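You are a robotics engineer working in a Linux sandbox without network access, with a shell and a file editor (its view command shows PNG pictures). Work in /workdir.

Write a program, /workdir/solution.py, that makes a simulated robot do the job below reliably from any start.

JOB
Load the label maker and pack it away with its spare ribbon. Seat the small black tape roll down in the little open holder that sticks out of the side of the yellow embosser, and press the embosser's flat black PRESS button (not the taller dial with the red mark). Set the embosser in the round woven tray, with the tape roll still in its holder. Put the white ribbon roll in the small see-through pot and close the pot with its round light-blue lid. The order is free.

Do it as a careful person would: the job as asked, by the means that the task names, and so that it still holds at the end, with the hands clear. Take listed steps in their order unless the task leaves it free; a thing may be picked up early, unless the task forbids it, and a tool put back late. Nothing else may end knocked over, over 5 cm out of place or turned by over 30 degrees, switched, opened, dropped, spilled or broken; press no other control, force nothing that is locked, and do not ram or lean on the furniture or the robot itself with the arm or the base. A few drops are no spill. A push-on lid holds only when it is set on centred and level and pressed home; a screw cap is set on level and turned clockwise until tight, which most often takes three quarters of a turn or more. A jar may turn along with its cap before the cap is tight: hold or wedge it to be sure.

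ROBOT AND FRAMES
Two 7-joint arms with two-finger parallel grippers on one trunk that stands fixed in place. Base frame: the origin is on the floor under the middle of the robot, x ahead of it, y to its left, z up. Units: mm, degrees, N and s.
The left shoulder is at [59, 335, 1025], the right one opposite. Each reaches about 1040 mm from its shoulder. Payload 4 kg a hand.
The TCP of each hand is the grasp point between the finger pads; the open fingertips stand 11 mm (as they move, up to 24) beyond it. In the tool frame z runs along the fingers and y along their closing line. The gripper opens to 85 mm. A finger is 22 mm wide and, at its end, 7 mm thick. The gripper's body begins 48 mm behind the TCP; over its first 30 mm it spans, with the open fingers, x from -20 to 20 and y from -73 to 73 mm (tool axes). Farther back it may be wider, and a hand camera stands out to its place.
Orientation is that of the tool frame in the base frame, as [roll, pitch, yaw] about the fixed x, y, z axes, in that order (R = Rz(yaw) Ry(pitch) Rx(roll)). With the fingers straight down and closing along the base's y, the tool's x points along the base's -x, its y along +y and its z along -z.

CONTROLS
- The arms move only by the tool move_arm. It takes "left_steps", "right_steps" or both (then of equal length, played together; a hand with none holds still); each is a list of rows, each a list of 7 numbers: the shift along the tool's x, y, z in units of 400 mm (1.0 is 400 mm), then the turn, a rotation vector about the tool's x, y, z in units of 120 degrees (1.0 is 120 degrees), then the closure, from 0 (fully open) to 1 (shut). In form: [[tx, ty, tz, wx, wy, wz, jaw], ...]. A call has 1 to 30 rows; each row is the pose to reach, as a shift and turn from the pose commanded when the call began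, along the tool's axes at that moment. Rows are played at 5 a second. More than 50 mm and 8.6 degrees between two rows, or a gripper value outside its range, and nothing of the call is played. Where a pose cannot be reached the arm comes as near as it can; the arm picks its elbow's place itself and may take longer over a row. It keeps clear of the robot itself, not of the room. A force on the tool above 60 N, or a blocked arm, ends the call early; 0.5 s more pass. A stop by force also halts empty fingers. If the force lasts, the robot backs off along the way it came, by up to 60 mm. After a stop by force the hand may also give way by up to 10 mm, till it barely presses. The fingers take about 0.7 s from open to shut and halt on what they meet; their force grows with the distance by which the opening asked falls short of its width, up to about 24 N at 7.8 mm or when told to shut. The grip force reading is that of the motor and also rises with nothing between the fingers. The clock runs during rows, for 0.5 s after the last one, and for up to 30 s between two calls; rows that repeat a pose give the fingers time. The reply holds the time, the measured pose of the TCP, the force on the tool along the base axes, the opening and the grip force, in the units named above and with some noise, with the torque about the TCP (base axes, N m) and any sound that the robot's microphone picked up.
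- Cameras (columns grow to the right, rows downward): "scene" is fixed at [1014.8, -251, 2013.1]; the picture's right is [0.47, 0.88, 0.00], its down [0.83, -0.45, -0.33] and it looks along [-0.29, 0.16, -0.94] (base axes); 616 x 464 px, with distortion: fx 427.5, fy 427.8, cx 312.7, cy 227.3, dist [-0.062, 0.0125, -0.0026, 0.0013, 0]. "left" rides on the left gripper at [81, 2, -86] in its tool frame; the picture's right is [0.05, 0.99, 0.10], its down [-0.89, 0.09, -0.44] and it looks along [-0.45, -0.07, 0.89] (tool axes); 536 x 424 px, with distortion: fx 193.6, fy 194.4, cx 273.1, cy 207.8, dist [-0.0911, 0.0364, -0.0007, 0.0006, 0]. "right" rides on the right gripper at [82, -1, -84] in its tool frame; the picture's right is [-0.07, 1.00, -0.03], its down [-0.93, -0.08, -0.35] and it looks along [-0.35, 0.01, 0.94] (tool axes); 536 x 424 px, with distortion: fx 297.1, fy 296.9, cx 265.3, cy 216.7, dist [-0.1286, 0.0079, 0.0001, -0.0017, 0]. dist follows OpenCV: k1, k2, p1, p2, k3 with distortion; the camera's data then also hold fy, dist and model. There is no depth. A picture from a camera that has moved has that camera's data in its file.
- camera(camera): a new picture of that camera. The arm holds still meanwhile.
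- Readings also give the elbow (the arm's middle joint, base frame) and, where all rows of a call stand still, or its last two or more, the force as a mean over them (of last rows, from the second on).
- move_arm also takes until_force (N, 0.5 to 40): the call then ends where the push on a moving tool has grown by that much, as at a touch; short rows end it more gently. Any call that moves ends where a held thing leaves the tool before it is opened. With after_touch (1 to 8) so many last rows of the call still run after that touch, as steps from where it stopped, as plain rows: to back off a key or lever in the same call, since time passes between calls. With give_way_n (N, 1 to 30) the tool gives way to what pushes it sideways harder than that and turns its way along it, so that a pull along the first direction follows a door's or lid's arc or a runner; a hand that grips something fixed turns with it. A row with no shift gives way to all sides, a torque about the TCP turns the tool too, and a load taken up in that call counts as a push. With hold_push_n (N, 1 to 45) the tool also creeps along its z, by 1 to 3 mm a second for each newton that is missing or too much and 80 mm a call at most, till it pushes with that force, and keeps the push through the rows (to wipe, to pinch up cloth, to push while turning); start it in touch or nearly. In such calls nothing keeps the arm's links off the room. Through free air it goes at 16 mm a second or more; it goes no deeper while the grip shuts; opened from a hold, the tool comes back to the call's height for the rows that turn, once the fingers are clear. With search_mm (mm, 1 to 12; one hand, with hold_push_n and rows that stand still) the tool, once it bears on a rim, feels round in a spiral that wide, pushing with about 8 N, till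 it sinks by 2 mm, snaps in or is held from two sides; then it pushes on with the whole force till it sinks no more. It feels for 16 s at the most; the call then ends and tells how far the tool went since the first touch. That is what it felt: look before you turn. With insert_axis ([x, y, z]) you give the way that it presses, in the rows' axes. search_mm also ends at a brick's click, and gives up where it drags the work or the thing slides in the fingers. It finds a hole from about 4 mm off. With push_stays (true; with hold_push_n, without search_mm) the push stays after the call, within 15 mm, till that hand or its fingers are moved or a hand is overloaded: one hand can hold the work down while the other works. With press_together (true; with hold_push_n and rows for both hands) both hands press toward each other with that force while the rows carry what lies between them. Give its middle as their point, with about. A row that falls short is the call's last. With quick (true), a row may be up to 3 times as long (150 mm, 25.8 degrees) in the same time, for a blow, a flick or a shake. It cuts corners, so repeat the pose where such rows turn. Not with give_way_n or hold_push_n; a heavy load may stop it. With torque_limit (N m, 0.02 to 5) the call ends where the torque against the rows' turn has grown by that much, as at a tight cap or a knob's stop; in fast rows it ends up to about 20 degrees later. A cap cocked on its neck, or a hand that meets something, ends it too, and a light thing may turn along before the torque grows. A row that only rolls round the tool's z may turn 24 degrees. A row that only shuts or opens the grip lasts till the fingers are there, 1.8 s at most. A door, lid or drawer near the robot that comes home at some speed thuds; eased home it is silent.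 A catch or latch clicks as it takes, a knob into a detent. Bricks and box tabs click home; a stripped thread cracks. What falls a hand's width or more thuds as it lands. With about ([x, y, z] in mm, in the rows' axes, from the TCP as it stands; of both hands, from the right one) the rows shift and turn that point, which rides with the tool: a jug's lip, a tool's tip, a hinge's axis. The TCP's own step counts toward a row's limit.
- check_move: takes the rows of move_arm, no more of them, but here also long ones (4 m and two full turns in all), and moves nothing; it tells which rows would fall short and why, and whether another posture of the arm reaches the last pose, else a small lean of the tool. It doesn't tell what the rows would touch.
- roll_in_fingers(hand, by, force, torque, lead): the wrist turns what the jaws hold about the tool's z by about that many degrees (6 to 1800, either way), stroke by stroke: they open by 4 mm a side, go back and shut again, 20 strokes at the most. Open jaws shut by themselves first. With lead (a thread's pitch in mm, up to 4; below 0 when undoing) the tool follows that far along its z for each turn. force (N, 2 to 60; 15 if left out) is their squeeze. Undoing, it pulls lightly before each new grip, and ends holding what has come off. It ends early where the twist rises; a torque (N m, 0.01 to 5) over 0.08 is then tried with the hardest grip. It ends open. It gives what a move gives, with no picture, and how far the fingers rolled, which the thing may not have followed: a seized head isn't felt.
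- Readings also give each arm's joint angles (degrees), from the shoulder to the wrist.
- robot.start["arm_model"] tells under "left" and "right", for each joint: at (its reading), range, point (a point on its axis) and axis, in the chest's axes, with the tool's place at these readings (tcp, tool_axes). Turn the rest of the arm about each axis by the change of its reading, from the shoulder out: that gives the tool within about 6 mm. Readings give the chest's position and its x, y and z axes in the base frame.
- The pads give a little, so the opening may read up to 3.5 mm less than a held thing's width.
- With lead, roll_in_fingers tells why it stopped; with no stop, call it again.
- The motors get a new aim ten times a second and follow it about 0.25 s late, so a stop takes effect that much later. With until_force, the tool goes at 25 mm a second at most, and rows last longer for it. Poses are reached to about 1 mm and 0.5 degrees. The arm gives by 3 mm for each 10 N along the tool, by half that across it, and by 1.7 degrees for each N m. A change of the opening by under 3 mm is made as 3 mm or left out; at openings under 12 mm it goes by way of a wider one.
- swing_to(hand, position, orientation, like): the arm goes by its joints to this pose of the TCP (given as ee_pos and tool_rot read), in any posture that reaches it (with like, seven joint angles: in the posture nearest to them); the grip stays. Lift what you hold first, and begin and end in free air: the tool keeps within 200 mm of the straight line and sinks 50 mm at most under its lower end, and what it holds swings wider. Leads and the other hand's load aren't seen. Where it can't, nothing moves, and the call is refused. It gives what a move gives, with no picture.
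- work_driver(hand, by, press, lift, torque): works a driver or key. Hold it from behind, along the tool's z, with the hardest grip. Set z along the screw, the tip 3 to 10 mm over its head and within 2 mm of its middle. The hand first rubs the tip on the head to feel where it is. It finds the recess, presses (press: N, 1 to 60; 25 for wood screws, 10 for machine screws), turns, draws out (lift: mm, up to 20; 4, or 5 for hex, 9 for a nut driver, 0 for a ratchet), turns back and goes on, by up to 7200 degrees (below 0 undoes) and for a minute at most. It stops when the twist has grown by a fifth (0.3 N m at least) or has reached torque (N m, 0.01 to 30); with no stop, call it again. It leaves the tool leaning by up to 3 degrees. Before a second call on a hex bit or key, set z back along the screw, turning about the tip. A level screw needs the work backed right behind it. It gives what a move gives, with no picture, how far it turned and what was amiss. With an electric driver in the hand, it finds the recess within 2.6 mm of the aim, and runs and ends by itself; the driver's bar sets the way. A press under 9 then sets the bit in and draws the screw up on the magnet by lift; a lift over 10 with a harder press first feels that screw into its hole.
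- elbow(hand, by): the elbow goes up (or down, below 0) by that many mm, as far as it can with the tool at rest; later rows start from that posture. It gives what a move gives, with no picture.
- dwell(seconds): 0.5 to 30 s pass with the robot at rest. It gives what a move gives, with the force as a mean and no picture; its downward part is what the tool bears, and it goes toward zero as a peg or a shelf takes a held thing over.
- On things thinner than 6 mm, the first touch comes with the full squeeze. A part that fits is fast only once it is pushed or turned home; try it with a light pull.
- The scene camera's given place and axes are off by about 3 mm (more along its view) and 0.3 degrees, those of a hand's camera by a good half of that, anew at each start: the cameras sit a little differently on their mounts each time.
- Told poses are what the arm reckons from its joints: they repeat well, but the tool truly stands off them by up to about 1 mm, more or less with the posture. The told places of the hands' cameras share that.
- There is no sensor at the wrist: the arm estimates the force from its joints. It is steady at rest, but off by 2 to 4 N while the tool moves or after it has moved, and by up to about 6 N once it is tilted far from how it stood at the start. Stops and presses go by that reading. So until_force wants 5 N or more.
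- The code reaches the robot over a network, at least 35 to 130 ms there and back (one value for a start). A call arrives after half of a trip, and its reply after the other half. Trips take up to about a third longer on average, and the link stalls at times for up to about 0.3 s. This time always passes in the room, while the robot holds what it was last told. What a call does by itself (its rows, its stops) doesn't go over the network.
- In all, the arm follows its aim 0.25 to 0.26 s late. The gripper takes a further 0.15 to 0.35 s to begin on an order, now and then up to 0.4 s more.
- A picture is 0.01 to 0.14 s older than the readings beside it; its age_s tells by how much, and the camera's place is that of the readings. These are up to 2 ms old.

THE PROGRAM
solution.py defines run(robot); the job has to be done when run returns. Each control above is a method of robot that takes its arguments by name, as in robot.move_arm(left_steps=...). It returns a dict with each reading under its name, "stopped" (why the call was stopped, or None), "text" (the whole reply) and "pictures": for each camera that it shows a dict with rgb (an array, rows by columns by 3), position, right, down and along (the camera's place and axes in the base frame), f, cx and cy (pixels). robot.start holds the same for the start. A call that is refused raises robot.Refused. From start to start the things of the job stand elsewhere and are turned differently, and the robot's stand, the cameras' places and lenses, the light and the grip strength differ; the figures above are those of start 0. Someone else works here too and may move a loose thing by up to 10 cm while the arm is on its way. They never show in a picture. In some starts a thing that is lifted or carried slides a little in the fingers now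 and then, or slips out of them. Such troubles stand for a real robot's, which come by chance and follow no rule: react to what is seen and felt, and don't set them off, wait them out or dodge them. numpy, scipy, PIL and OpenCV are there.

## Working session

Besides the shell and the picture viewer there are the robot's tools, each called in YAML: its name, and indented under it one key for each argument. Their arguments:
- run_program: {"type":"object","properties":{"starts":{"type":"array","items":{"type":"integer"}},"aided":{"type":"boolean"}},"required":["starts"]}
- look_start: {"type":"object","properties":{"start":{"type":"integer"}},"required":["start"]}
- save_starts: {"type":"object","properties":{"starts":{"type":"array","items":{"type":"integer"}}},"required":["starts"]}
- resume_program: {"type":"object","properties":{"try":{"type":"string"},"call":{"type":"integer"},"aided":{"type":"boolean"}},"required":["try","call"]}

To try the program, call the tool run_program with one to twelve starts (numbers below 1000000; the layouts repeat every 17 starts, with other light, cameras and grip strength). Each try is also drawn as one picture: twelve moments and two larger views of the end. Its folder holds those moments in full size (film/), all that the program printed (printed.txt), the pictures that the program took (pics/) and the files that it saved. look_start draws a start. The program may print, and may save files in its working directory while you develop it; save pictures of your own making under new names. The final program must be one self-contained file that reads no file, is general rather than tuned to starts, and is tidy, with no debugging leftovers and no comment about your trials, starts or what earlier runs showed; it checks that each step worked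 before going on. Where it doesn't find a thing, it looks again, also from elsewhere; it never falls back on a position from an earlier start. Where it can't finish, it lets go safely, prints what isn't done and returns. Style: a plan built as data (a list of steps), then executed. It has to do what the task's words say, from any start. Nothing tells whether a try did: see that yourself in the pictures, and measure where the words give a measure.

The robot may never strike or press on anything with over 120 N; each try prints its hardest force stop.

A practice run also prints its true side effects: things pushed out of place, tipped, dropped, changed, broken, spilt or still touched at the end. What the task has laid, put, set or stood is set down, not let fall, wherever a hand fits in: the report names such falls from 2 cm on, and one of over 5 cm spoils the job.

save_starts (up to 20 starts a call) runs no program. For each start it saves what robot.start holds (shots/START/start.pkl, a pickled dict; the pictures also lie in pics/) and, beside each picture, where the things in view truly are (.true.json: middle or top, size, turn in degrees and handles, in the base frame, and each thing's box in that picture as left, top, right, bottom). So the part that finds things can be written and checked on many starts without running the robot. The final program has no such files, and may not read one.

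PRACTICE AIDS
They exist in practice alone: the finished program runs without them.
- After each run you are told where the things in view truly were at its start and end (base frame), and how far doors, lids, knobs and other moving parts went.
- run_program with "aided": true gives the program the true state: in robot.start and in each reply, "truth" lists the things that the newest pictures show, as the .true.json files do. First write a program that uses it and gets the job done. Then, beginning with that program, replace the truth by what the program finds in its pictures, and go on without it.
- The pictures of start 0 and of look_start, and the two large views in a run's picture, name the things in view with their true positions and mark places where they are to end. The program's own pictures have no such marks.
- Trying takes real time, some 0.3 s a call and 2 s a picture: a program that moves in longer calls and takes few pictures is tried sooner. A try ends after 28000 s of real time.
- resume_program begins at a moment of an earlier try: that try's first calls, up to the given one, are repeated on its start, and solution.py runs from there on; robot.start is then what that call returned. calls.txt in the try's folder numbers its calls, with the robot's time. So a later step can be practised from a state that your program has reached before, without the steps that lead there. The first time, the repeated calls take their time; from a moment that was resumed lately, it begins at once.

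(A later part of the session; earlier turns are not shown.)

```bash
cd /workdir && cat src/e_job.py src/f_run.py
```

```text
# ---------------------------------------------------------------- the job

USUAL_COUNTER_HEIGHT = 900.0  # only where the search by touch begins
TRAVEL_HEIGHT = 125.0
HARDEST_PRESS = 45.0  # N; the arm pushes with about 1 N for each mm that its aim lies too deep
RESTING_DEPTH = 29.0  # deeper pushes are kept brief, as the arm can't hold them
THINGS = ("tray", "embosser", "lid", "pot", "tape", "ribbon")
LOOKOUTS = [("left", (620, 330)), ("left", (760, 300)), ("left", (760, 100)), ("left", (600, 100)),
            ("right", (600, -100)), ("right", (760, -100)), ("right", (780, -330)), ("right", (640, -330))]

# The lid's way onto the pot: how far ahead of it, how deep its low edge is under the rim, and its tilt.
HOOKING = [(0, -6, 0), (-7, -4, 9), (-7, 2.9, 9), (4, 2.9, 9), (9, 3.3, 0)]

Hold = namedtuple("Hold", "hand name grasp position foot view")


class Job:
    """What is known of the things, and the actions that change it."""

    def __init__(self, robot):
        self.rig = Rig(robot)
        self.floor, self.floor_felt = USUAL_COUNTER_HEIGHT, False
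        self.things = {}
        self.scene_places = {}
        self.scene_error = np.zeros(3)
        self.trued = set()
        self.mirages = []
        self.doubts = {}
        self.bare = None
        self.held = None
        self.tray_shifted = self.clicked = self.hooked = self.snapped = False

    # Getting about

    def rise(self):
        """Lift every hand that is among the things straight up."""
        goals = {}
        for hand, (position, axes) in self.rig.aim.items():
            top = at_height(position, self.floor + TRAVEL_HEIGHT)
            if position[2] < top[2] - 15:
                goals[hand] = top, self.rig.reach[hand].eased(top, axes)
        if goals:
            self.rig.move_all(goals, step=18)

    def park(self, hands=HANDS):
        self.rise()
        goals = {hand: (PARK[hand], PARK_AXES) for hand in hands if norm(self.rig.aim[hand][0] - PARK[hand]) > 20}
        reached = not goals or self.rig.move_all(goals)
        for hand in hands:
            if not reached or self.rig.is_wound_up(hand):
                self.rig.swing_home(hand)

    def make_way_for(self, hand):
        self.park([other for other in HANDS if other != hand or self.rig.is_wound_up(hand)])

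    def get_ready(self):
        for hand in HANDS:
            self.rig.swing_home(hand)

    def is_ready(self):
        return all(norm(self.rig.pose(hand)[0] - PARK[hand]) < 20 for hand in HANDS)

    def go(self, hand, position, axes, **options):
        if not self.rig.move(hand, position, self.rig.reach[hand].eased(position, axes), **options):
            raise Setback(self.rig.reply["stopped"] or f"the {hand} arm fell short of a pose")

    def look_at(self, hand, point, axes, slant=6.0, height=TRAVEL_HEIGHT):
        """A picture that has the point in front of the fingers, `slant` degrees off the tool's own direction."""
        self.make_way_for(hand)
        position, leant = point, axes
        for _ in range(3):
            sight = leant @ [-np.sin(np.radians(slant)), 0.0, np.cos(np.radians(slant))]
            position = point - leant @ self.rig.mount[hand]
            position = position + sight * (self.floor + height - position[2]) / sight[2]
            leant = self.rig.reach[hand].eased(position, leant)
        self.go(hand, position, leant)
        return self.rig.view(hand)

    # Finding things

    def support(self, name, point):
        """The height of what a thing would rest on at a point."""
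        tray, embosser, pot = (self.things.get(other) for other in ("tray", "embosser", "pot"))
        heights = [self.floor + (LID_SEAT if name == "lid" and self.hooked else 0.0)]
        if tray and name != "tray" and apart(point, tray.foot) < TRAY_FLOOR_RADIUS + 8:
            heights.append(self.floor + TRAY_FLOOR)
        if embosser and name in GOES_TO:
            local = embosser.local(point)[:2]
            if np.all(np.abs(local) < BODY_HALF):
                heights.append(embosser.foot[2] + HEIGHT["embosser"])
            elif np.all(np.abs(local - HOLDER_AT) < HOLDER_HALF):
                heights.append(embosser.foot[2] + (HOLDER_FLOOR if norm(local - HOLDER_AT) < 5 else HOLDER_RIM - 3))
        if pot and name in GOES_TO and apart(point, pot.foot) < RADIUS["pot"] - 3:
            heights.append(pot.foot[2] + (LID_SEAT if name == "lid" else POT_FLOOR))
        return max(heights)

    def recognise(self, view, name, area, level, expected=None):
        """The likeliest place of a thing in a view, set down on what lies under it; None if it isn't seen."""
        best, highest = None, 0.0
        for place, likeness in sightings(view, name, area, level, expected):
            top = place.foot + HEIGHT[name] * UP
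            if name in SCORES and "embosser" in self.things:
                knobs = [self.things["embosser"].point(*knob) for knob in ((BUTTON_AT, BUTTON_TOP), (DIAL_AT, DIAL_TOP))]
                if any(apart(view.at_level(knob, top[2]), top) < 26 for knob in knobs):
                    continue
            if expected:
                likeness /= 1 + apart(place.foot, expected.foot) / 100
            likeness /= 3 ** sum(other == name and apart(spot_, top) < 25 for other, spot_ in self.mirages)
            if likeness > highest:
                z = self.support(name, top)
                best, highest = Place(at_height(view.at_level(top, z + HEIGHT[name]), z), place.yaw), likeness
        pot = self.things.get("pot")
        if best is None and name == "ribbon" and pot and pot_is_filled(view, pot):
            return Place(pot.foot + POT_FLOOR * UP)
        return best

    def note(self, name, place):
        """Remember a thing's place; what has been put into it goes along."""
        riders = [small for small, target in GOES_TO.items() if target == name and self.is_placed(small)]
        self.things[name] = place
        for small in riders:
            self.things[small] = Place(destination(small, self.things))

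    def survey(self):
        """With the arms drawn back, bring all places up to date from the scene camera."""
        self.park()
        view = self.rig.view("scene")
        view.position += self.scene_error
        for name in THINGS:
            known = self.things.get(name)
            if self.is_placed(name) or (name == "pot" and self.hooked):
                continue
            if known and self.recognise(view, name, around(known.foot, 20), known.foot[2]):
                continue
            place = self.recognise(view, name, WORK_AREA, self.floor)
            if place:
                self.note(name, place)
                self.scene_places[name] = place
        self.bare = BareCounter(view, self.floor, self.things)

    def where(self, name):
        """A thing's place; one that isn't known is sought with the scene camera, then with the hands' cameras."""
        if name not in self.things:
            self.survey()
        over_pot = [("left", self.things["pot"].foot)] if "pot" in self.things else []
        for hand, point in over_pot + LOOKOUTS:
            if name in self.things:
                break
            point = at_height(point, self.floor)
            view = self.look_at(hand, point, leaning(self.rig.reach[hand].azimuth(point), 20), slant=15, height=200)
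            place = self.recognise(view, name, around(point, 190), self.floor)
            if place:
                self.things[name] = place
        if name not in self.things:
            raise Setback(f"the {name} is nowhere to be seen")
        return self.things[name]

    def update(self, view, name):
        """Take a thing's place from a hand's picture; gives how far off the former one was."""
        former = self.things[name]
        place = self.recognise(view, name, around(former.foot, 110), former.foot[2], former)
        if place is None:
            self.mirages.append((name, self.things.pop(name).foot))
            raise Setback(f"the {name} is not where it was")
        self.note(name, place)
        return apart(place.foot, former.foot) + abs(wrap(place.yaw - former.yaw))

    def confirm(self, name, seen):
        """Stop unless a close look bears out a thing's place, or it was found there again after such a doubt."""
        foot, doubted = self.things[name].foot, self.doubts.get(name)
        if not seen and (doubted is None or apart(doubted, foot) > 12):
            self.doubts[name] = foot
            raise Setback(f"the {name} seems to have been moved")

    def inspect(self, name, height=TRAVEL_HEIGHT):
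        """Look at a thing from above with the nearer hand."""
        for _ in range(3):
            point = self.where(name).foot
            hand = min(HANDS, key=lambda hand: apart(self.rig.reach[hand].shoulder, point))
            self.rig.jaws[hand] = 85.0
            axes = leaning(self.rig.reach[hand].azimuth(point), 15)
            if self.update(self.look_at(hand, point, axes, 15, height), name) < 35:
                return
        raise Setback(f"the {name} doesn't stay put")

    def free_spot(self, reach, near):
        """A bare piece of the counter within easy reach."""
        points = at_height(np.zeros(2), self.floor) + self.bare.points * [1, 1, 0]
        room = np.minimum(self.bare.room, clearance(points[:, :, None], self.things) - 5)
        if "tray" in self.things:
            room = np.minimum(room, apart(points, self.things["tray"].foot) - RADIUS["tray"] - 5)
        merit = (np.minimum(room, 45) - 0.02 * apart(points, near)
                 - 0.15 * np.maximum(apart(points, reach.shoulder) - 720, 0))
        return points[np.unravel_index(merit.argmax(), merit.shape)]

    def feel_counter(self):
        hand = "left"
        reach = self.rig.reach[hand]
        point = self.free_spot(reach, reach.shoulder)
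        axes = plan_press({hand: reach}, point, self.things).axes
        touching = point + axes @ PRESS_OFFSET
        self.rig.jaws[hand] = 0.0
        self.go(hand, touching + 90 * UP, axes)
        early = self.rig.lower(hand, touching + 20 * UP, axes, step=8)
        short = self.rig.lower(hand, touching - 30 * UP, step=3) if not early else 0
        if not 8 < short < 50:
            raise Setback("the counter was not felt")
        self.floor += self.rig.pose(hand)[0][2] - touching[2] - 0.5
        self.floor_felt = True
        self.things = {}

    def true_up_camera(self, hand):
        """A hand's camera sits off mostly along its view; two looks at a roll from different sides tell how far."""
        reach = self.rig.reach[hand]
        rolls = [name for name in ("ribbon", "tape") if name in self.things] or ["ribbon"]
        name = min(rolls, key=lambda roll: apart(self.where(roll).foot, reach.shoulder))
        axes = leaning(reach.azimuth(self.things[name].foot), 22)
        self.rig.jaws[hand] = 85.0
        tops, drifts = [], []
        for slant in (2, 36):
            view = self.look_at(hand, self.things[name].foot, axes, slant)
            self.update(view, name)
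            tops.append(self.things[name].foot + HEIGHT[name] * UP)
            along, ray = view.axes[:, 2], tops[-1] - view.position
            drifts.append(along - ray * along[2] / ray[2])
        mismatch, slope = tops[0] - tops[1], drifts[1] - drifts[0]
        shift = mismatch @ slope / (slope @ slope)
        if abs(shift) > 18 or norm(mismatch - shift * slope) > 2:
            raise Setback(f"two looks at the {name} disagree")
        self.rig.camera_shift[hand] += shift
        self.trued.add(hand)

    # The embosser

    def carry_embosser(self):
        """It is wider than the jaws open, so both hands press it between their shut fingers."""
        self.inspect("tray", height=190)
        self.inspect("embosser")
        self.correct_scene("embosser")
        for _ in range(4):
            if in_tray(self.things):
                return
            carry = plan_carry(self.rig.reach, self.things, self.bare, not self.tray_shifted)
            if carry.goal is None:
                raise Setback("there is no way to hold the embosser")
            if carry.tray_shift is None:
                self.flank_embosser(carry)
                self.move_embosser(carry)
            else:
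                self.slide_tray(carry.tray_shift)
                self.inspect("tray", height=190)
            self.inspect("embosser")

    def slide_tray(self, shift):
        """Draw the tray along by the inside of its wall."""
        rig, way = self.rig, unit(shift)
        point = self.things["tray"].foot + (TRAY_FLOOR_RADIUS - 25) * way + (TRAY_FLOOR + 10) * UP
        _, hand, _, axes = plan_press(rig.reach, point, self.things)
        inside = point + axes @ PRESS_OFFSET
        slack = clearance(inside + hand_points(0.0) @ axes.T, {"tray": self.things["tray"]})
        self.make_way_for(hand)
        rig.jaws[hand] = 0.0
        self.go(hand, inside + 60 * UP, axes)
        if rig.lower(hand, inside, axes, step=6):
            raise Setback("the fingers didn't get into the tray")
        self.confirm("tray", stands_at(rig.view(hand), "tray", self.things["tray"], 9))
        self.tray_shifted = True
        rig.shift(hand, shift + slack * way, step=5, until_force=15)
        rig.shift(hand, -10 * way)

    def correct_scene(self, name):
        """A thing seen from close by tells the scene camera's offset, which all its other places share."""
        error = (self.things[name].foot - self.scene_places.get(name, self.things[name]).foot) * [1, 1, 0]
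        if norm(error) < 20:
            self.scene_error += error
            for other, place in self.scene_places.items():
                if self.things.get(other) is place:
                    self.things[other] = Place(place.foot + error, place.yaw)
        self.scene_places = {}

    @staticmethod
    def hold_poses(carry, place, off):
        turn = turn_z(place.yaw)
        return {hand: (place.foot + turn @ (position + off * normal), turn @ axes)
                for hand, (position, axes, normal) in carry.holds.items()}

    def flank_embosser(self, carry):
        """Bring the hands down on either side of it, looking on the way that it is still there."""
        rig, place = self.rig, self.things["embosser"]
        self.rise()
        rig.jaws = dict.fromkeys(HANDS, 0.0)
        for off, up in ((60, 95), (STAND_OFF, CARRY_LIFT), (STAND_OFF, 38), (STAND_OFF, 0)):
            poses = {hand: (position, rig.reach[hand].eased(position, axes, spare=0))
                     for hand, (position, axes) in self.hold_poses(carry, place.raised(up), off).items()}
            paces = [dict(step=35)] if up >= CARRY_LIFT else [dict(step=step, until_force=8) for step in (6, 3)]
            if not any(rig.move_all(poses, **pace) for pace in paces):
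                raise Setback("the hands didn't get beside the embosser")
            if off == STAND_OFF:
                self.confirm("embosser", any(stands_at(rig.view(hand), "embosser", place, 9) for hand in HANDS[::-1]))

    def squeeze(self, carry, place):
        """How far the embosser keeps each hand off its aim."""
        return np.mean([self.rig.give(hand) @ turn_z(place.yaw) @ hold[2] for hand, hold in carry.holds.items()])

    def bear(self, carry, sag, start, end):
        """Move the embosser in short stages, making up for each arm's sag so that it stays level; gives where it got."""
        rig, place, turn = self.rig, start, wrap(end.yaw - start.yaw)
        count = int(max(norm(end.foot - start.foot) / 50, abs(turn) / 10)) + 1
        for share in np.arange(1, count + 1) / count:
            stage = Place(start.foot + share * (end.foot - start.foot), start.yaw + share * turn)
            poses = self.hold_poses(carry, stage, -SQUEEZE)
            if not rig.move_all({hand: (at + sag[hand] * UP, axes) for hand, (at, axes) in poses.items()}, step=10):
                return place
            if self.squeeze(carry, stage) < SQUEEZE / 3:
                raise Setback("the embosser slipped from between the hands")
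            for hand, (at, _) in poses.items():
                sag[hand] += 0.5 * (at[2] - rig.pose(hand)[0][2])
            place = stage
        return end

    def move_embosser(self, carry):
        rig, source, goal = self.rig, self.things.pop("embosser"), carry.goal
        rig.move_all(self.hold_poses(carry, source, -SQUEEZE), step=2.5, hold=1)
        excess = self.squeeze(carry, source) - SQUEEZE
        if abs(excess) > SQUEEZE / 2:
            rig.move_all(self.hold_poses(carry, source, STAND_OFF + max(excess, 0)), step=5)
            raise Setback("the embosser is not between the hands")
        bear = partial(self.bear, carry, dict.fromkeys(HANDS, 0.0))
        step_up = goal.foot[2] - source.foot[2]
        lifted, above = source.raised(carry.lift), goal.raised(carry.lift - step_up)
        place = bear(source, lifted)
        if place is lifted:
            place = bear(lifted, above)
        try:
            if place is not above:
                raise Setback("the arms were stopped with the embosser")
            if step_up > 0:
                self.confirm("tray", any(self.tray_shows(hand, above) for hand in HANDS[::-1]))
        except Setback:
            bear(bear(place, lifted), source.raised(12))
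            self.release_embosser(carry, source)
            raise
        bear(place, goal.raised(12))
        self.release_embosser(carry, goal)

    def release_embosser(self, carry, place):
        self.rig.move_all(self.hold_poses(carry, place.raised(-1), -SQUEEZE), step=3, hold=1)
        self.rig.move_all(self.hold_poses(carry, place.raised(1), STAND_OFF - 2), step=3)
        self.rig.move_all(self.hold_poses(carry, place.raised(50), STAND_OFF), step=12)
        self.things["embosser"] = place

    def tray_shows(self, hand, embosser):
        """Whether a hand's camera has the tray at its place, round the embosser that hangs over it."""
        view = self.rig.view(hand)
        view.hide(np.vstack([footprint(embosser), footprint(embosser, HEIGHT["embosser"])]))
        return stands_at(view, "tray", self.things["tray"], 9)

    def embosser_in_tray(self):
        return {"tray", "embosser"} <= set(self.things) and in_tray(self.things)

    # The small things

    def is_placed(self, name):
        if name == "lid":
            return self.hooked
        if name not in GOES_TO or not {name, GOES_TO[name]} <= set(self.things):
            return False
        return apart(self.things[name].foot, destination(name, self.things)) < (5.0 if name == "tape" else 18.0)

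    def pick_up(self, name):
        if self.is_placed(name):
            return
        rig = self.rig
        for _ in range(3):
            self.where(GOES_TO[name])
            point = self.where(name).foot + HEIGHT[name] * UP
            _, hand, lean, axes = grasp = plan_grasp(rig.reach, name, self.things, self.bare)
            rig.jaws[hand] = OPENING[name]
            if self.update(self.look_at(hand, point, axes), name) < 15:
                break
        if self.is_placed(name):
            return
        place = self.things[name]
        position = place.foot + axes @ grip_offset(name, lean)
        self.go(hand, position + max(self.floor + HOVER - place.foot[2], 25) * UP, axes)
        if rig.lower(hand, position, axes, step=6, force=7) > 3:
            raise Setback(f"something is in the way at the {name}")
        view = rig.view(hand)
        self.confirm(name, stands_at(view, name, place))
        self.held = Hold(hand, name, grasp, rig.pose(hand)[0], self.things.pop(name).foot, view)
        rig.set_jaws(hand, 0.0)
        self.check_grip()

    def still_holds(self):
        """Whether the jaws stand at the held thing's width; if not, they are opened."""
        hold = self.held
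        if hold and abs(self.rig.gap(hold.hand) - 2 * RADIUS[hold.name]) > 5:
            self.held = None
            self.rig.set_jaws(hold.hand, OPENING[hold.name])
        return self.held is not None

    def check_grip(self):
        name = self.held.name
        if not self.still_holds():
            raise Setback(f"the {name} is not in the fingers")

    def held_offset(self, view):
        """From the held thing's foot to the TCP, in tool axes, as a view shows it; it is blanked out there."""
        hold = self.held
        self.check_grip()
        moved = drift(hold.view, view.placed_like(hold.view), hold.name, hold.foot)
        if abs(moved @ heading(bearing(hold.grasp.axes[:, 0]))) > 3 or norm(moved) > 9:
            raise Setback(f"the {hold.name} has shifted in the fingers")
        offset = (hold.position - hold.foot - moved) @ hold.grasp.axes
        position, axes = self.rig.pose(hold.hand)
        rim = RADIUS[hold.name] * circle(16)
        view.hide(position + (np.vstack([rim, rim + HEIGHT[hold.name] * UP]) @ hold.grasp.axes - offset) @ axes.T)
        return offset

    def put_in_place(self, name):
        if not self.held:
            return
        rig, hand, grasp, target = self.rig, self.held.hand, self.held.grasp, GOES_TO[name]
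        for _ in range(3):
            cost, axes = (part[LEANS == grasp.lean][0] for part in put_options(rig.reach[hand], name, self.things))
            if cost > grasp.cost + 40:
                raise Setback(f"the {target} calls for another grasp")
            view = self.look_at(hand, entrance(name, self.things), axes)
            offset = self.held_offset(view)
            if self.update(view, target) < 15:
                break
        rim, goal = entrance(name, self.things), destination(name, self.things)
        aside = -35 * heading(bearing(axes[:, 0])) * (target == "pot")  # its rim shows best from here
        self.go(hand, at_height(rim, self.floor + HOVER) + aside + axes @ offset, axes, step=20)
        if rig.lower(hand, rim + 12 * UP + aside + axes @ offset, axes, step=6):
            raise Setback(f"the {name} met something on its way down")
        view = rig.view(hand)
        lead = axes @ self.held_offset(view) - rig.give(hand) * [1, 1, 0]
        self.confirm(target, stands_at(view, target, self.things[target]))
        rig.move(hand, rim + 10 * UP + lead, step=10)
        if name == "lid":
            self.hook_lid(hand, rim, lead)
        elif rig.lower(hand, rim + (1 - GRIP_HEIGHT[name]) * UP + lead, step=2.5) > 2.5:
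            raise Setback(f"the {name} met the rim")
        self.held = None
        self.things[name] = Place(goal)
        rig.set_jaws(hand, RELEASE[name])
        self.rise()
        rig.jaws[hand] = 85.0
        view = self.look_at(hand, rim, axes, slant=min(grasp.lean, 25))
        if name != "lid":
            self.update(view, target)
        self.update(view, name)

    def hook_lid(self, hand, rim, lead):
        """The lid fits too closely to go on straight: tilted, its low edge draws the light pot into line."""
        rig, axes = self.rig, self.rig.aim[hand][1]
        forward, side = heading(bearing(axes[:, 0])), axes[:, 1]
        if not 5 < rig.lower(hand, rim + 8 * side - 12 * UP + lead, step=2, force=5) < 19:
            raise Setback("the pot's rim was not felt under the lid")
        rim = at_height(rim, rig.pose(hand)[0][2] - lead[2])

        def pose(ahead, depth, tilt):
            turn = Rotation.from_rotvec(tilt * side, degrees=True).as_matrix()
            middle = rim + ahead * forward + (RADIUS["pot"] * np.sin(np.radians(tilt)) - depth) * UP
            return middle + turn @ lead, turn @ axes

        rig.heard = ""
        rig.shift(hand, 6 * UP)
        rig.play({hand: [pose(*stage) for first, last in zip(HOOKING, HOOKING[1:])
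                         for stage in np.linspace(first, last, 7)]})
        rig.lower(hand, rig.aim[hand][0] - 11 * UP, step=2, force=5)
        self.snapped = "snap" in rig.heard
        if not self.snapped and rig.pose(hand)[0][2] > rim[2] + lead[2] - 3.2:
            raise Setback("the lid didn't go over the pot's rim")
        rig.move(hand, *pose(0, 3.3, 0), step=2)
        self.hooked = True

    def set_aside(self):
        """Set the held thing down on a bare piece of the counter."""
        rig, hold = self.rig, self.held
        reach = rig.reach[hold.hand]
        self.things[hold.name] = place = Place(self.free_spot(reach, hold.foot))
        axes = pick_options(reach, hold.name, self.things, self.bare)[1][LEANS == hold.grasp.lean][0]
        position = place.foot + axes @ grip_offset(hold.name, hold.grasp.lean)
        self.make_way_for(hold.hand)
        self.go(hold.hand, at_height(position, self.floor + TRAVEL_HEIGHT), axes)
        rig.lower(hold.hand, position, axes, step=5)
        self.held = None
        rig.set_jaws(hold.hand, OPENING[hold.name])

    # Pressing

    def press(self, name, locate, sound):
        """Push straight down on a point of a thing, harder and harder, to just past a sound; True if that is heard."""
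        rig = self.rig
        others = without(self.things, "embosser", "tape") if name == "embosser" else without(self.things, "lid", "pot")
        for _ in range(3):
            point = locate(self.where(name))
            _, hand, _, axes = plan_press(rig.reach, point, others)
            rig.jaws[hand] = 85.0
            if self.update(self.look_at(hand, point, axes), name) < 15:
                break
        touching = locate(self.things[name]) + axes @ PRESS_OFFSET
        rig.jaws[hand] = 0.0
        self.go(hand, touching + 30 * UP, axes, step=15)
        if rig.lower(hand, touching + 4 * UP, axes, step=6):
            raise Setback(f"something stands above the {name}")
        rig.heard = ""
        for depth in range(5, 66, 4):
            home, rest = sound in rig.heard, min(depth, RESTING_DEPTH)
            if not rig.play({hand: [(touching - down * UP, axes) for down in (depth, depth, depth, rest)]}) or home:
                break
            push = rig.reply[hand + "_wrist_force"][2] * depth / rest
            if push > HARDEST_PRESS or rig.pose(hand)[0][2] < touching[2] - 8:
                break
        rig.move(hand, touching + 20 * UP, step=8)
        return sound in rig.heard

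    def press_button(self):
        self.clicked = self.press("embosser", lambda place: place.point(BUTTON_AT, BUTTON_TOP), "click")

    def press_lid(self):
        if not self.snapped:
            self.snapped = self.press("lid", lambda place: place.foot + HEIGHT["lid"] * UP, "snap")

    def let_go(self):
        self.rise()
        if self.held:
            self.rig.set_jaws(self.held.hand, 0.0)
        if self.still_holds():
            self.set_aside()
        self.park()


# ---------------------------------------------------------------- the plan

Step = namedtuple("Step", "outcome actions check needs")
ATTEMPTS = 6


def build_plan(job):
    """The steps: what each brings about, its actions, the check that it did, and the step that it builds on."""
    ready = Step("the arms are ready", [job.get_ready], job.is_ready, None)
    counter = Step("the counter's height is known", [job.survey, job.feel_counter, job.survey],
                   lambda: job.floor_felt, ready)
    cameras = [Step(f"the {hand} camera is trued up", [partial(job.true_up_camera, hand)],
                    partial(job.trued.issuperset, [hand]), counter) for hand in HANDS]
    tray = Step("the embosser stands in the tray", [job.carry_embosser], job.embosser_in_tray, counter)
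    tape = Step("the tape roll sits in its holder", [partial(job.pick_up, "tape"), partial(job.put_in_place, "tape")],
                partial(job.is_placed, "tape"), counter)
    button = Step("the PRESS button has been pressed", [job.press_button], lambda: job.clicked, tape)
    ribbon = Step("the ribbon roll lies in the pot",
                  [partial(job.pick_up, "ribbon"), partial(job.put_in_place, "ribbon")],
                  partial(job.is_placed, "ribbon"), counter)
    lid = Step("the pot is closed with its lid",
               [partial(job.pick_up, "lid"), partial(job.put_in_place, "lid"), job.press_lid],
               lambda: job.snapped, ribbon)
    return [ready, counter, *cameras, tray, tape, button, ribbon, lid]


def attempt(actions, troubles):
    try:
        for action in actions:
            action()
    except troubles as trouble:
        print(f"Setback: {trouble}")
        return False
    return True


def run(robot):
    job = Job(robot)
    troubles = (Setback, robot.Refused)
    plan = build_plan(job)
    done = []
    for step in plan:
        if step.needs is None or step.needs in done:
            for count in range(ATTEMPTS):
                fresh_look = [job.let_go, job.survey] if count else []
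                if attempt(fresh_look + step.actions, troubles) and step.check():
                    done.append(step)
                    break
            else:
                attempt([job.let_go], troubles)
    attempt([job.let_go, job.survey], troubles)
    for step in plan:
        print(f"{'Done' if step in done and step.check() else 'Not done'}: {step.outcome}")
```

```bash
cd /workdir && ls runs | tail -20; ls runs/036_start45; cat runs/036_start45/printed.txt | cut -c1-220 | head -150
```

```text
031_start63
031_start80
032_start42
032_start52
032_start63
033_start52
034_start41
035_start58
036_start34
036_start36
036_start37
036_start38
036_start39
036_start40
036_start44
036_start45
036_start47
036_start48
036_start49
036_start50
calls.txt
film
film.png
log.json
pics
printed.txt
solution.py
    swing home left t 6.4
    swing home right t 12.9
#2 t12.9 survey
    003_scene tray [ 780.1 -351.5  900. ] 0.0 like 1.20 err [4.1 4.5 6. ] 0.0 tilt 0
    003_scene embosser [815.1 -84.1 900. ] -95.7 like 1.13 err [3.2 1.5 6. ] -0.7 tilt 0
    003_scene lid [638.6 180.1 900. ] 0.0 like 1.50 err [ 4.6 -0.9  6. ] 0.0 tilt 0
    003_scene pot [766.8 115.2 900. ] -0.0 like 1.50 err [3.8 0.2 6. ] -0.0 tilt 0
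    003_scene tape [796.4   2.1 900. ] 0.0 like 0.94 err [3.4 0.1 6. ] 0.0 tilt 0
    003_scene ribbon [660.1 107.2 900. ] 0.0 like 1.50 err [5.1 0.2 6. ] 0.0 tilt 0
#3 t12.9 feel_counter
    lower short 0.0 give [-0.4  0.3  0.1]
    #6 t23.9 stopped in row 12 (left hand): the force on the tool changed by as much as was asked; the commanded pose now lies on the row's lin [] [([640.5, 279.4, 918.5], [-0.7, -0.9, 0.8], 0.0)]
    #7 t25.1 stopped in row 3 (left hand): the force on the tool changed by as much as was asked; the commanded pose now lies on the row's line [] [([640.5, 279.4, 918.5], [-0.4, -0.8, 1.2], 0.0)]
    lower short 24.0 give [0. 0. 0.]
    floor 893.5 894.0
#7 t25.1 survey
    010_scene tray [ 780.3 -354.6  893.5] 0.0 like 1.24 err [ 4.3  1.4 -0.5] 0.0 tilt 0
    010_scene embosser [815.6 -85.4 893.5] -95.7 like 1.25 err [ 3.7  0.1 -0.5] -0.7 tilt 0
    010_scene lid [638.  180.4 893.5] 0.0 like 1.50 err [ 4.  -0.6 -0.5] 0.0 tilt 0
    010_scene pot [766.9 115.1 893.5] -0.0 like 1.50 err [ 3.9  0.1 -0.5] -0.0 tilt 0
    010_scene tape [796.7   1.4 893.5] 0.0 like 0.93 err [ 3.7 -0.6 -0.5] 0.0 tilt 0
    010_scene ribbon [659.6 107.1 893.5] -0.0 like 1.50 err [ 4.6  0.1 -0.5] -0.0 tilt 0
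    012_left ribbon [655.9 104.3 893.5] 0.0 like 1.50 err [ 0.9 -2.7 -0.5] 0.0 tilt 0
    014_left ribbon [655.9 104.8 893.5] 0.0 like 1.38 err [ 0.9 -2.2 -0.5] 0.0 tilt 0
    camera shift left 0.3
    017_right ribbon [655.8 111.1 893.5] 0.0 like 1.50 err [ 0.8  4.1 -0.5] 0.0 tilt 0
    019_right ribbon [655.1 110.2 893.5] 0.0 like 1.50 err [ 0.1  3.2 -0.5] 0.0 tilt 0
    camera shift right 1.7
#19 t47.4 carry_embosser
#19 t47.4 inspect tray
    021_right tray [ 777.3 -353.4  893.5] 0.0 like 1.00 err [ 1.3  2.6 -0.5] 0.0 tilt 0
#21 t51.6 inspect embosser
    023_right embosser [813.  -83.3 893.5] -95.6 like 1.48 err [ 1.1  2.2 -0.5] -0.6 tilt 0
    carry cost 25 Place(foot=array([ 755.4, -347. ,  898.8]), yaw=-100) 66.0 None
    026_right stands_at embosser [ 0.4 -1.1  0. ] 0.95
    028_right stands_at embosser [ 0.3 -1.   0. ] 0.95
    030_right stands_at embosser [ 0.3 -0.9  0. ] 0.80
#30 t68.3 move_embosser
    give 12.2 [array([ 4.1, 12.7, -1. ]), array([  0.7, -11.4,   2.2])] z err [-1.   2.2]
    give 11.9 [array([ 4.2, 13.5, -4.9]), array([ 0. , -9.9, -1.4])] z err [-4.9 -1.4]
    give 12.2 [array([ 4.5, 13.8, -5.4]), array([ -0.2, -10.2,  -0.3])] z err [-2.9  0.4]
    give 12.1 [array([ 4.6, 13.1, -4.9]), array([  0.6, -10.9,  -1.7])] z err [-1.  -1.2]
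    give 12.2 [array([ 5.5, 13.4, -4.9]), array([  0.4, -10.5,  -0.3])] z err [-0.5  0.8]
    give 12.0 [array([ 5.3, 12.5, -6. ]), array([ -0.2, -11. ,  -0.9])] z err [-1.3 -0.2]
    give 12.3 [array([ 5.7, 13. , -6.1]), array([ -0.1, -11. ,  -1.5])] z err [-0.7 -0.7]
    give 12.2 [array([ 6. , 12.9, -6. ]), array([ -1. , -10.6,  -0.8])] z err [-0.3  0.3]
    give 12.2 [array([ 6.3, 12.5, -7.6]), array([ -1.2, -11. ,  -1.2])] z err [-1.7 -0.2]
      ~ embosser now [ 757.1 -344.9  957. ] (was [811.9 -85.6 894. ]) tilt 1
    040_right stands_at tray [-0.3  0.9  0. ] 0.90
    give 12.2 [array([ 6.6, 12.4, -7.8]), array([ -0.7, -11.1,  -0.4])] z err [-1.1  0.7]
#44 t91.4 inspect embosser
    048_right embosser [ 757.8 -342.5  898.8] -101.1 like 1.04 err [ 1.7  2.4 -1.2] -0.1 tilt 0
#48 t100.1 pick_up tape
    050_right tape [793.    4.8 893.5] -0.0 like 0.79 err [-0.   2.8 -0.5] -0.0 tilt 0
    lower short 0.0 give [-2.2  2.1  0.4]
    053_right stands_at tape [-0.8 -0.8  0. ] 0.98
#54 t111.7 put_in_place tape
DROP tape 5 15
      ~ tape now [ 761. -215.  942.] (was [793.   2. 894.]) tilt 0
    059_right held lean 24 gap 0.0 drift [14.1 -0.6  0. ] offset [ -5.3  -3.6 -35.7] true [-234.7   75.9 -181.6] tilt 0
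Setback: the tape is not in the fingers
#61 t124.9 survey
    062_scene tray [ 777.7 -352.6  893.5] 0.0 like 1.02 err [ 1.7  3.4 -0.5] 0.0 tilt 0
    062_scene embosser [ 758.1 -341.4  898.8] -101.3 like 0.95 err [ 2.   3.5 -1.2] -0.3 tilt 0
    062_scene lid [635.3 182.5 893.5] 0.0 like 1.50 err [ 1.3  1.5 -0.5] 0.0 tilt 0
    062_scene pot [764.3 117.3 893.5] -0.0 like 1.50 err [ 1.3  2.3 -0.5] -0.0 tilt 0
    062_scene tape [ 762.5 -226.5  898.8] 0.0 like 1.15 err [  1.5 -11.5 -43.2] 0.0 tilt 0
    062_scene ribbon [657.  109.2 893.5] 0.0 like 1.50 err [ 2.   2.2 -0.5] 0.0 tilt 0
#62 t124.9 pick_up tape
    064_right tape [ 767.5 -207.   893.5] 0.0 like 1.26 err [  6.5   8.  -48.5] 0.0 tilt 0
    066_right tape [ 766.2 -214.2  893.5] -0.0 like 1.26 err [  5.2   0.8 -48.5] -0.0 tilt 0
    lower short 0.0 give [ 1.4 -0.3  0.5]
    069_right stands_at tape [1.4 1.  0. ] 0.15
Setback: the tape seems to have been moved
#71 t142.5 survey
    072_scene tray [ 777.7 -352.6  893.5] 0.0 like 1.02 err [ 1.7  3.4 -0.5] 0.0 tilt 0
    072_scene embosser [ 758.2 -341.4  898.8] -101.3 like 0.91 err [ 2.1  3.5 -1.2] -0.3 tilt 0
    072_scene lid [635.4 182.5 893.5] 0.0 like 1.50 err [ 1.4  1.5 -0.5] 0.0 tilt 0
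    072_scene pot [764.3 117.3 893.5] -0.0 like 1.50 err [ 1.3  2.3 -0.5] -0.0 tilt 0
    072_scene tape [ 762.5 -226.5  898.8] 0.0 like 1.15 err [  1.5 -11.5 -43.2] 0.0 tilt 0
    072_scene ribbon [657.  109.2 893.5] 0.0 like 1.50 err [ 2.   2.2 -0.5] 0.0 tilt 0
#72 t142.5 pick_up tape
    074_right tape [ 767.3 -212.2  893.5] 0.0 like 1.34 err [  6.3   2.8 -48.5] 0.0 tilt 0
    lower short 0.0 give [ 0.8 -0.3  0.4]
    077_right stands_at tape [ 4.3 -0.9  0. ] 0.18
#78 t154.5 put_in_place tape
      ~ tape now [ 723. -487. 1033.] (was [ 761. -215.  942.]) tilt 7
      ~ embosser now [ 844.4 -535.2  924. ] (was [ 756.1 -344.9  900. ]) tilt 17
      ~ tray now [ 861. -519.  888.] (was [ 776. -356.  894.]) tilt 17
    081_right held lean 12 gap 29.6 drift [ 3.1 -8.   0. ] offset [  0.4  -7.7 -30.3] true [ 0.4 -0.8 18.8] tilt 7
Setback: the tape has shifted in the fingers
#82 t160.5 set_aside
    lower short 0.0 give [1.4 0.1 0.1]
#87 t176.0 survey
      ~ tape now [ 721. -106.  894.] (was [ 723. -487. 1033.]) tilt 180
      ~ embosser now [ 841.5 -475.2  900. ] (was [ 844.4 -535.2  924. ]) tilt 0
      ~ tray now [ 859. -462.  894.] (was [ 861. -519.  888.]) tilt 0
    088_scene tray NOT SEEN at former place
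    088_scene tray [ 860.7 -458.3  893.5] -0.0 like 1.23 err [ 1.7  3.7 -0.5] -0.0 tilt 0
    088_scene embosser NOT SEEN at former place
    088_scene embosser [ 843.2 -470.3  898.8] -40.5 like 0.61 err [ 1.7  4.8 -1.2] -0.5 tilt 0
    088_scene lid [635.4 182.5 893.5] 0.0 like 1.50 err [ 1.4  1.5 -0.5] 0.0 tilt 0
    088_scene pot [764.3 117.3 893.5] 0.0 like 1.50 err [ 1.3  2.3 -0.5] 0.0 tilt 0
    088_scene tape [ 722.9 -104.   893.5] 0.0 like 0.81 err [ 1.9  2.  -0.5] 0.0 tilt 180
    088_scene ribbon [657.  109.2 893.5] -0.0 like 1.50 err [ 2.   2.2 -0.5] -0.0 tilt 0
#88 t176.0 pick_up tape
    090_right tape [ 723.6 -104.3  893.5] 0.0 like 1.19 err [ 2.6  1.7 -0.5] 0.0 tilt 180
    092_right tape [ 723.9 -104.4  893.5] -0.0 like 1.11 err [ 2.9  1.6 -0.5] -0.0 tilt 180
    lower short 0.0 give [1.6 0.1 0.2]
    095_right stands_at tape [-0.2 -0.1  0. ] 1.00
#96 t188.8 put_in_place tape
      ~ tape now [ 801. -435.  989.] (was [ 721. -106.  894.]) tilt 180
    099_right held lean 33 gap 31.6 drift [0.2 3.6 0. ] offset [ 10.    2.6 -29.2] true [ 11.9  -0.1 -28.6] tilt 180
    099_right embosser [ 844.  -474.2  898.8] -39.9 like 0.84 err [ 2.5  1.  -1.2] 0.1 tilt 0
    lower short 0.0 give [ 0.1 -0.6  0.9]
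      ~ tape now [ 905. -503.  930.] (was [ 801. -435.  989.]) tilt 180
    102_right held lean 33 gap 31.6 drift [0.2 3.6 0. ] offset [ 10.    2.6 -29.2] true [ 11.6   0.1 -28.9] tilt 180
    102_right stands_at embosser [ 0.2 -0.1  0. ] 0.51
    lower short 0.0 give [ 0.  -1.2  0.9]
    108_right embosser [ 844.5 -473.7  898.8] -39.9 like 0.95 err [ 3.   1.4 -1.2] 0.1 tilt 0
    108_right tape [ 907.7 -502.4  908.5] -0.0 like 1.08 err [ 2.7  0.6 -1.5] -0.0 tilt 180
#108 t206.1 press embosser click
    110_right embosser [ 843.2 -473.   898.8] -39.6 like 0.68 err [ 1.6  2.2 -1.2] 0.4 tilt 0
    lower short 0.0 give [ 0.6 -0.9  0.1]
    #113 t213.4  ['heard: click'] [([869.3, -438.2, 975.9], [0.5, -0.8, 3.6], 0.0)]
#115 t216.2 pick_up ribbon
    119_left ribbon [654.5 104.6 893.5] 0.0 like 1.50 err [-0.5 -2.4 -0.5] 0.0 tilt 0
    lower short 0.0 give [ 0.1  1.  -0.4]
    122_left stands_at ribbon [0.1 0.  0. ] 0.99
#123 t232.2 put_in_place ribbon
DROP ribbon 0 4
      ~ ribbon now [666. 118. 894.] (was [655. 107. 894.]) tilt 0
    128_left held lean 15 gap 0.0 drift [-0.5 15.3  0. ] offset [  6.5  14.5 -35.5] true [  40.4  -22.4 -118. ] tilt 0
Setback: the ribbon is not in the fingers
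#130 t243.6 survey
    131_scene tray [ 860.7 -458.2  893.5] -0.0 like 1.23 err [ 1.7  3.8 -0.5] -0.0 tilt 0
    131_scene embosser [ 843.2 -470.1  898.8] -40.0 like 0.38 err [ 1.7  5.1 -1.2] 0.0 tilt 0
    131_scene lid [635.4 182.5 893.5] 0.0 like 1.50 err [ 1.4  1.5 -0.5] 0.0 tilt 0
    131_scene pot [764.3 117.3 893.5] -0.0 like 1.50 err [ 1.3  2.3 -0.5] -0.0 tilt 0
    131_scene ribbon [667.8 120.2 893.5] 0.0 like 1.50 err [ 1.8  2.2 -0.5] 0.0 tilt 0
#131 t243.6 pick_up ribbon
    133_left ribbon [665.9 115.8 893.5] 0.0 like 1.50 err [-0.1 -2.2 -0.5] 0.0 tilt 0
    lower short 0.0 give [ 0.2 -0.7 -0.3]
    136_left stands_at ribbon [-0.5 -0.2  0. ] 0.97
#137 t254.1 put_in_place ribbon
      ~ ribbon now [683. 138. 982.] (was [666. 118. 894.]) tilt 0
    140_left held lean 15 gap 34.8 drift [ 0.1 -2.5  0. ] offset [  7.   -2.1 -35.4] true [  8.3   0.6 -34.8] tilt 0
    140_left pot [763.8 112.5 893.5] -0.0 like 1.50 err [ 0.8 -2.5 -0.5] -0.0 tilt 0
    lower short 0.0 give [-0.2 -0.4 -0.5]
      ~ ribbon now [730. 125. 952.] (was [683. 138. 982.]) tilt 0
```

```bash
cd /workdir && cat dev/aid.py dev/drop.py dev/build.sh; cat runs/036_start45/calls.txt | cut -c1-160 | sed -n 1,20p
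```

```text
# ======== development wrappers
import traceback, json as _json
np.set_printoptions(suppress=True, precision=1, linewidth=200)
NAMES={'embossing tape roll':'tape','ribbon roll':'ribbon','lid':'lid','weaning pot':'pot','seagrass tray':'tray','tape embosser':'embosser'}
RAW={};TRUE={};LOG=[];N=[0];JOB=[None]
def take_truth(t):
    RAW.clear()
    for x in t or []:
        n=NAMES.get(x['name'])
        if n:
            RAW[n]=x
            p=Place(at_height(x['centre'],x['foot_top_z'][0]),x['yaw'] if n=='embosser' else 0.)
            if n=='embosser': p=Place(p.point([-21.5,0]),p.yaw)
            if n in TRUE and apart(TRUE[n].foot,p.foot)>3: print(f'      ~ {n} now {p.foot} (was {TRUE[n].foot}) tilt {x.get("tilt")}')
            TRUE[n]=p
class Spy:
    def __init__(s,r): s._r=r;s.start=r.start;s.Refused=r.Refused;take_truth(r.start.get('truth'))
    def __getattr__(s,k):
        f=getattr(s._r,k)
        def g(**kw):
            N[0]+=1;r=f(**kw)
            if k=='camera': take_truth(r.get('truth'));r['pictures'][kw['camera']]['id']=f"{N[0]:03d}_{kw['camera']}"
            else:
                x=[l[:150] for l in r['text'].split('\n') if not l.startswith(('left_','right_','time','chest','stopped','truth')) and 'joints allow' not in l and l.strip()]
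                hs=[h for h in HANDS if h+'_steps' in kw]
                if r['stopped'] or any('heard' in l or 'reach' in l for l in x): print(f"    #{N[0]} t{r['time_s']}",(r['stopped'] or '')[:130],x,[(r[h+'_ee_pos'],r[h+'_wrist_force'],r[h+'_finger_gap']) for h in hs])
            return r
        return g
def wrapm(cls,name,after=None):
    f=getattr(cls,name)
    def g(self,*a,**k):
        if after is None: print(f"#{N[0]} t{self.rig.reply['time_s']} {name}",*[x for x in a if isinstance(x,str)])
        r=f(self,*a,**k)
        if after: after(self,r,*a,**k)
        return r
    setattr(cls,name,g)
for m in ('survey','feel_counter','carry_embosser','move_embosser','pick_up','put_in_place','press','set_aside','inspect'):
    if hasattr(Job,m): wrapm(Job,m)
def _view(self,v,cam):
    LOG.append(dict(kind='view',id=v.picture['id'],gap=self.gap(cam) if cam in HANDS else 0,shift=self.camera_shift.get(cam,0),joints=self.reply[(cam if cam in HANDS else 'left')+'_joint angles'],pose=[x.tolist() for x in self.pose(cam if cam in HANDS else 'left')],true={k:[*p.foot,p.yaw,RAW.get(k,{}).get('tilt',-1)] for k,p in TRUE.items()}))
wrapm(Rig,'view',_view)
def _rec(self,r,view,name,area,level,expected=None):
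    t=TRUE.get(name);LOG.append(dict(kind='rec',id=view.picture['id'],name=name,area=np.array(area).tolist(),level=float(level)))
    if r is None and 'scene' in view.picture['id'] and area[1][0]-area[0][0]<50: print('   ',view.picture['id'],name,'NOT SEEN at former place');return
    if r is None: print('   ',view.picture['id'],name,'NOT SEEN',t and t.foot);return
    l=max([x[1] for x in sightings(view,name,around(r.foot,20),level,expected)],default=0)
    print('   ',view.picture['id'],name,r.foot,f'{r.yaw:.1f} like {l:.2f}',*(['err',r.foot-t.foot,f'{wrap(r.yaw-t.yaw):.1f} tilt',RAW.get(name,{}).get('tilt')] if t else []))
wrapm(Job,'recognise',_rec)
_ho=Job.held_offset
def _off(self,view):
    h=self.held;d=drift(h.view,view.placed_like(h.view),h.name,h.foot);p,A=self.rig.pose(h.hand)
    LOG.append(dict(kind='held',id=view.picture['id'],then=h.view.picture['id'],name=h.name,foot=h.foot.tolist()))
    print('   ',view.picture['id'],'held lean',h.grasp.lean,'gap',self.rig.gap(h.hand),'drift',d@turn_z(bearing(h.grasp.axes[:,0])),'offset',(h.position-h.foot-d)@h.grasp.axes,*(['true',(p-RAW[h.name]['centre'])@A+HEIGHT[h.name]/2*UP@h.grasp.axes,'tilt',RAW[h.name]['tilt']] if h.name in RAW else []))
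    return _ho(self,view)
Job.held_offset=_off
_sa=stands_at
def stands_at(view,name,place,*a):
    f,sh=fit_at_height(view,name,place,showing={'embosser':.18,'tray':.25}.get(name,.45));print('   ',view.picture['id'],'stands_at',name,f.foot-place.foot,f'{sh:.2f}');return _sa(view,name,place,*a)
wrapm(Job,'true_up_camera',lambda s,r,h:print('    camera shift',h,round(s.rig.camera_shift[h],1)))
wrapm(Job,'squeeze',lambda s,r,c,p:print(f'    give {r:.1f}',[s.rig.give(h) for h in HANDS],'z err',np.array([s.rig.pose(h)[0][2]-q[0][2] for h,q in s.hold_poses(c,p,0).items()])))
wrapm(Job,'feel_counter',lambda s,r:print('    floor',round(s.floor,1),TRUE.get('tray') and TRUE['tray'].foot[2]))
wrapm(Rig,'lower',lambda s,r,h,*a,**k:print(f'    lower short {r:.1f} give',s.give(h)))
wrapm(Rig,'swing_home',lambda s,r,h:print(f'    swing home {h} t',s.reply['time_s']))
_pc=plan_carry
def plan_carry(*a):
    c=_pc(*a);print(f'    carry cost {c.cost:.0f}',c.goal,c.lift,c.tray_shift);return c
_run=run
def run(robot):
    try: _run(Spy(robot))
    except Exception: print('CRASH',traceback.format_exc())
    _json.dump(LOG,open('log.json','w'),default=float);print('calls',N[0]);print(' '*2500)
ATTEMPTS=4
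# test only: let each small thing fall once somewhere on its way
_rng=np.random.default_rng();_dropped=set();_go=Job.go
def _go2(self,hand,position,axes,**o):
    h=self.held
    if h and h.name not in _dropped:
        _dropped.add(h.name);rig=self.rig
        goal=(position,rig.reach[hand].eased(position,axes));n=int(norm(position-rig.aim[hand][0])/35)+1
        n=max(n,int(np.degrees(Rotation.from_matrix(rig.aim[hand][1].T@goal[1]).magnitude())/6)+1)
        path=rig.route(hand,*goal,n);k=_rng.integers(0,n);origin,frame=rig.aim[hand]
        rows=[np.r_[(p-origin)@frame/400,Rotation.from_matrix(frame.T@A).as_rotvec(degrees=True)/120,1-(2*RADIUS[h.name]+4)/85 if i>=k else 1-(2*RADIUS[h.name]-4)/85].tolist() for i,(p,A) in enumerate(path+path[-1:]*2)][:30]
        rig.reply=rig.robot.move_arm(**{hand+'_steps':rows});rig.aim[hand]=rig.pose(hand);print('DROP',h.name,k,n);rig.set_jaws(hand,0.)
    _go(self,hand,position,axes,**o)
Job.go=_go2
#!/bin/bash
cd /workdir; cat src/*.py > solution.py; [ "$1" = dev ] && cat dev/aid.py >> solution.py; python -m py_compile solution.py; rm -rf __pycache__; wc -l solution.py
1 6.4 s swing_to
2 12.9 s swing_to
3 13.0 s camera
4 17.2 s move_arm
5 21.0 s move_arm
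6 23.9 s move_arm
7 25.1 s move_arm
8 26.9 s move_arm
9 29.5 s move_arm
10 29.5 s camera
11 34.5 s move_arm
12 34.5 s camera
13 36.3 s move_arm
14 36.4 s camera
15 40.8 s move_arm
16 45.6 s move_arm
17 45.6 s camera
18 47.4 s move_arm
19 47.5 s camera
20 51.6 s move_arm
```

```bash
cd /workdir && for d in runs/0*; do case $d in runs/036*) continue;; esac; if grep -q "not in the fingers\|shifted in the fingers\|slipped from" $d/printed.txt 2>/dev/null; then echo "== $d"; grep -B4 -A6 "not in the fingers\|shifted in the fingers\|slipped from" $d/printed.txt | grep "~\|Setback\|stopped\|held" | cut -c1-200; fi; done; ls -d runs/0* | wc -l
```

```text
== runs/013_start1
      ~ lid now [ 538.  344. 1005.] (was [643. 180. 899.]) tilt 0
    094_left held lean 3 seen-above [-0.7  0.5 -1.1] delta [-1.1  1.5  0.4] share 0.40 offset [  1.1   0.  -18.7] true [  2.4   0.3 -18.8] tilt 0
Setback: the lid has shifted in the fingers
      ~ lid now [662. 109. 899.] (was [ 538.  344. 1005.]) tilt 0
      ~ lid now [ 539.  345. 1005.] (was [ 425.  411. 1075.]) tilt 0
    120_left held lean 3 seen-above [-0.1  1.1 -1. ] delta [-1.2 -0.6  0.3] share 0.43 offset [ -0.1  -0.9 -18.9] true [  0.4   0.1 -18.8] tilt 0
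Setback: the lid has shifted in the fingers
      ~ lid now [663. 112. 899.] (was [ 539.  345. 1005.]) tilt 0
== runs/013_start12
      ~ ribbon now [710. 147. 989.] (was [ 423.  406. 1072.]) tilt 0
    183_left held lean 21 seen-above [-0.3 -0.7  0.9] delta [ 2.4 -4.2 14.8] share 0.67 offset [  0.8   0.1 -24.6] true [ 10.4  -0.8 -35.9] tilt 0
Setback: the ribbon has shifted in the fingers
      ~ ribbon now [656.  31. 903.] (was [710. 147. 989.]) tilt 0
== runs/019_start9
    078_left held lean 18 gap 0.0 drift [15.9 -6.   0. ] offset [ -6.9  -5.4 -40.6] true [  34.4 -170.1 -119.7] tilt 0
Setback: the ribbon is not in the fingers
== runs/031_start63
Setback: the embosser slipped from between the hands
      ~ embosser now [807.1 -64.1 903. ] (was [830.4 -65.8 903. ]) tilt 0
== runs/031_start80
Setback: the embosser slipped from between the hands
      ~ embosser now [819.3 -59.6 903. ] (was [830.4 -65.8 903. ]) tilt 0
== runs/035_start58
      ~ tape now [667. -77. 901.] (was [662.  65. 901.]) tilt 0
    069_right held lean 9 gap 0.0 drift [14.5  8.9  0. ] offset [-15.4   7.9 -31. ] true [  63.8    5.6 -115.8] tilt 0
Setback: the tape is not in the fingers
      ~ ribbon now [613.  -3. 901.] (was [615. -58. 901.]) tilt 0
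    110_left held lean 3 gap 0.0 drift [16.7 -3.   0. ] offset [-16.5  -3.5 -36.2] true [-225.  -118.7 -135.6] tilt 0
Setback: the ribbon is not in the fingers
      ~ lid now [610. 331. 901.] (was [605. 332. 901.]) tilt 0
    142_left held lean 3 gap 0.0 drift [-2.9 -9.1  0. ] offset [  3.6  -9.4 -19.1] true [  72.3  -35.6 -121.4] tilt 0
Setback: the lid is not in the fingers
99
```

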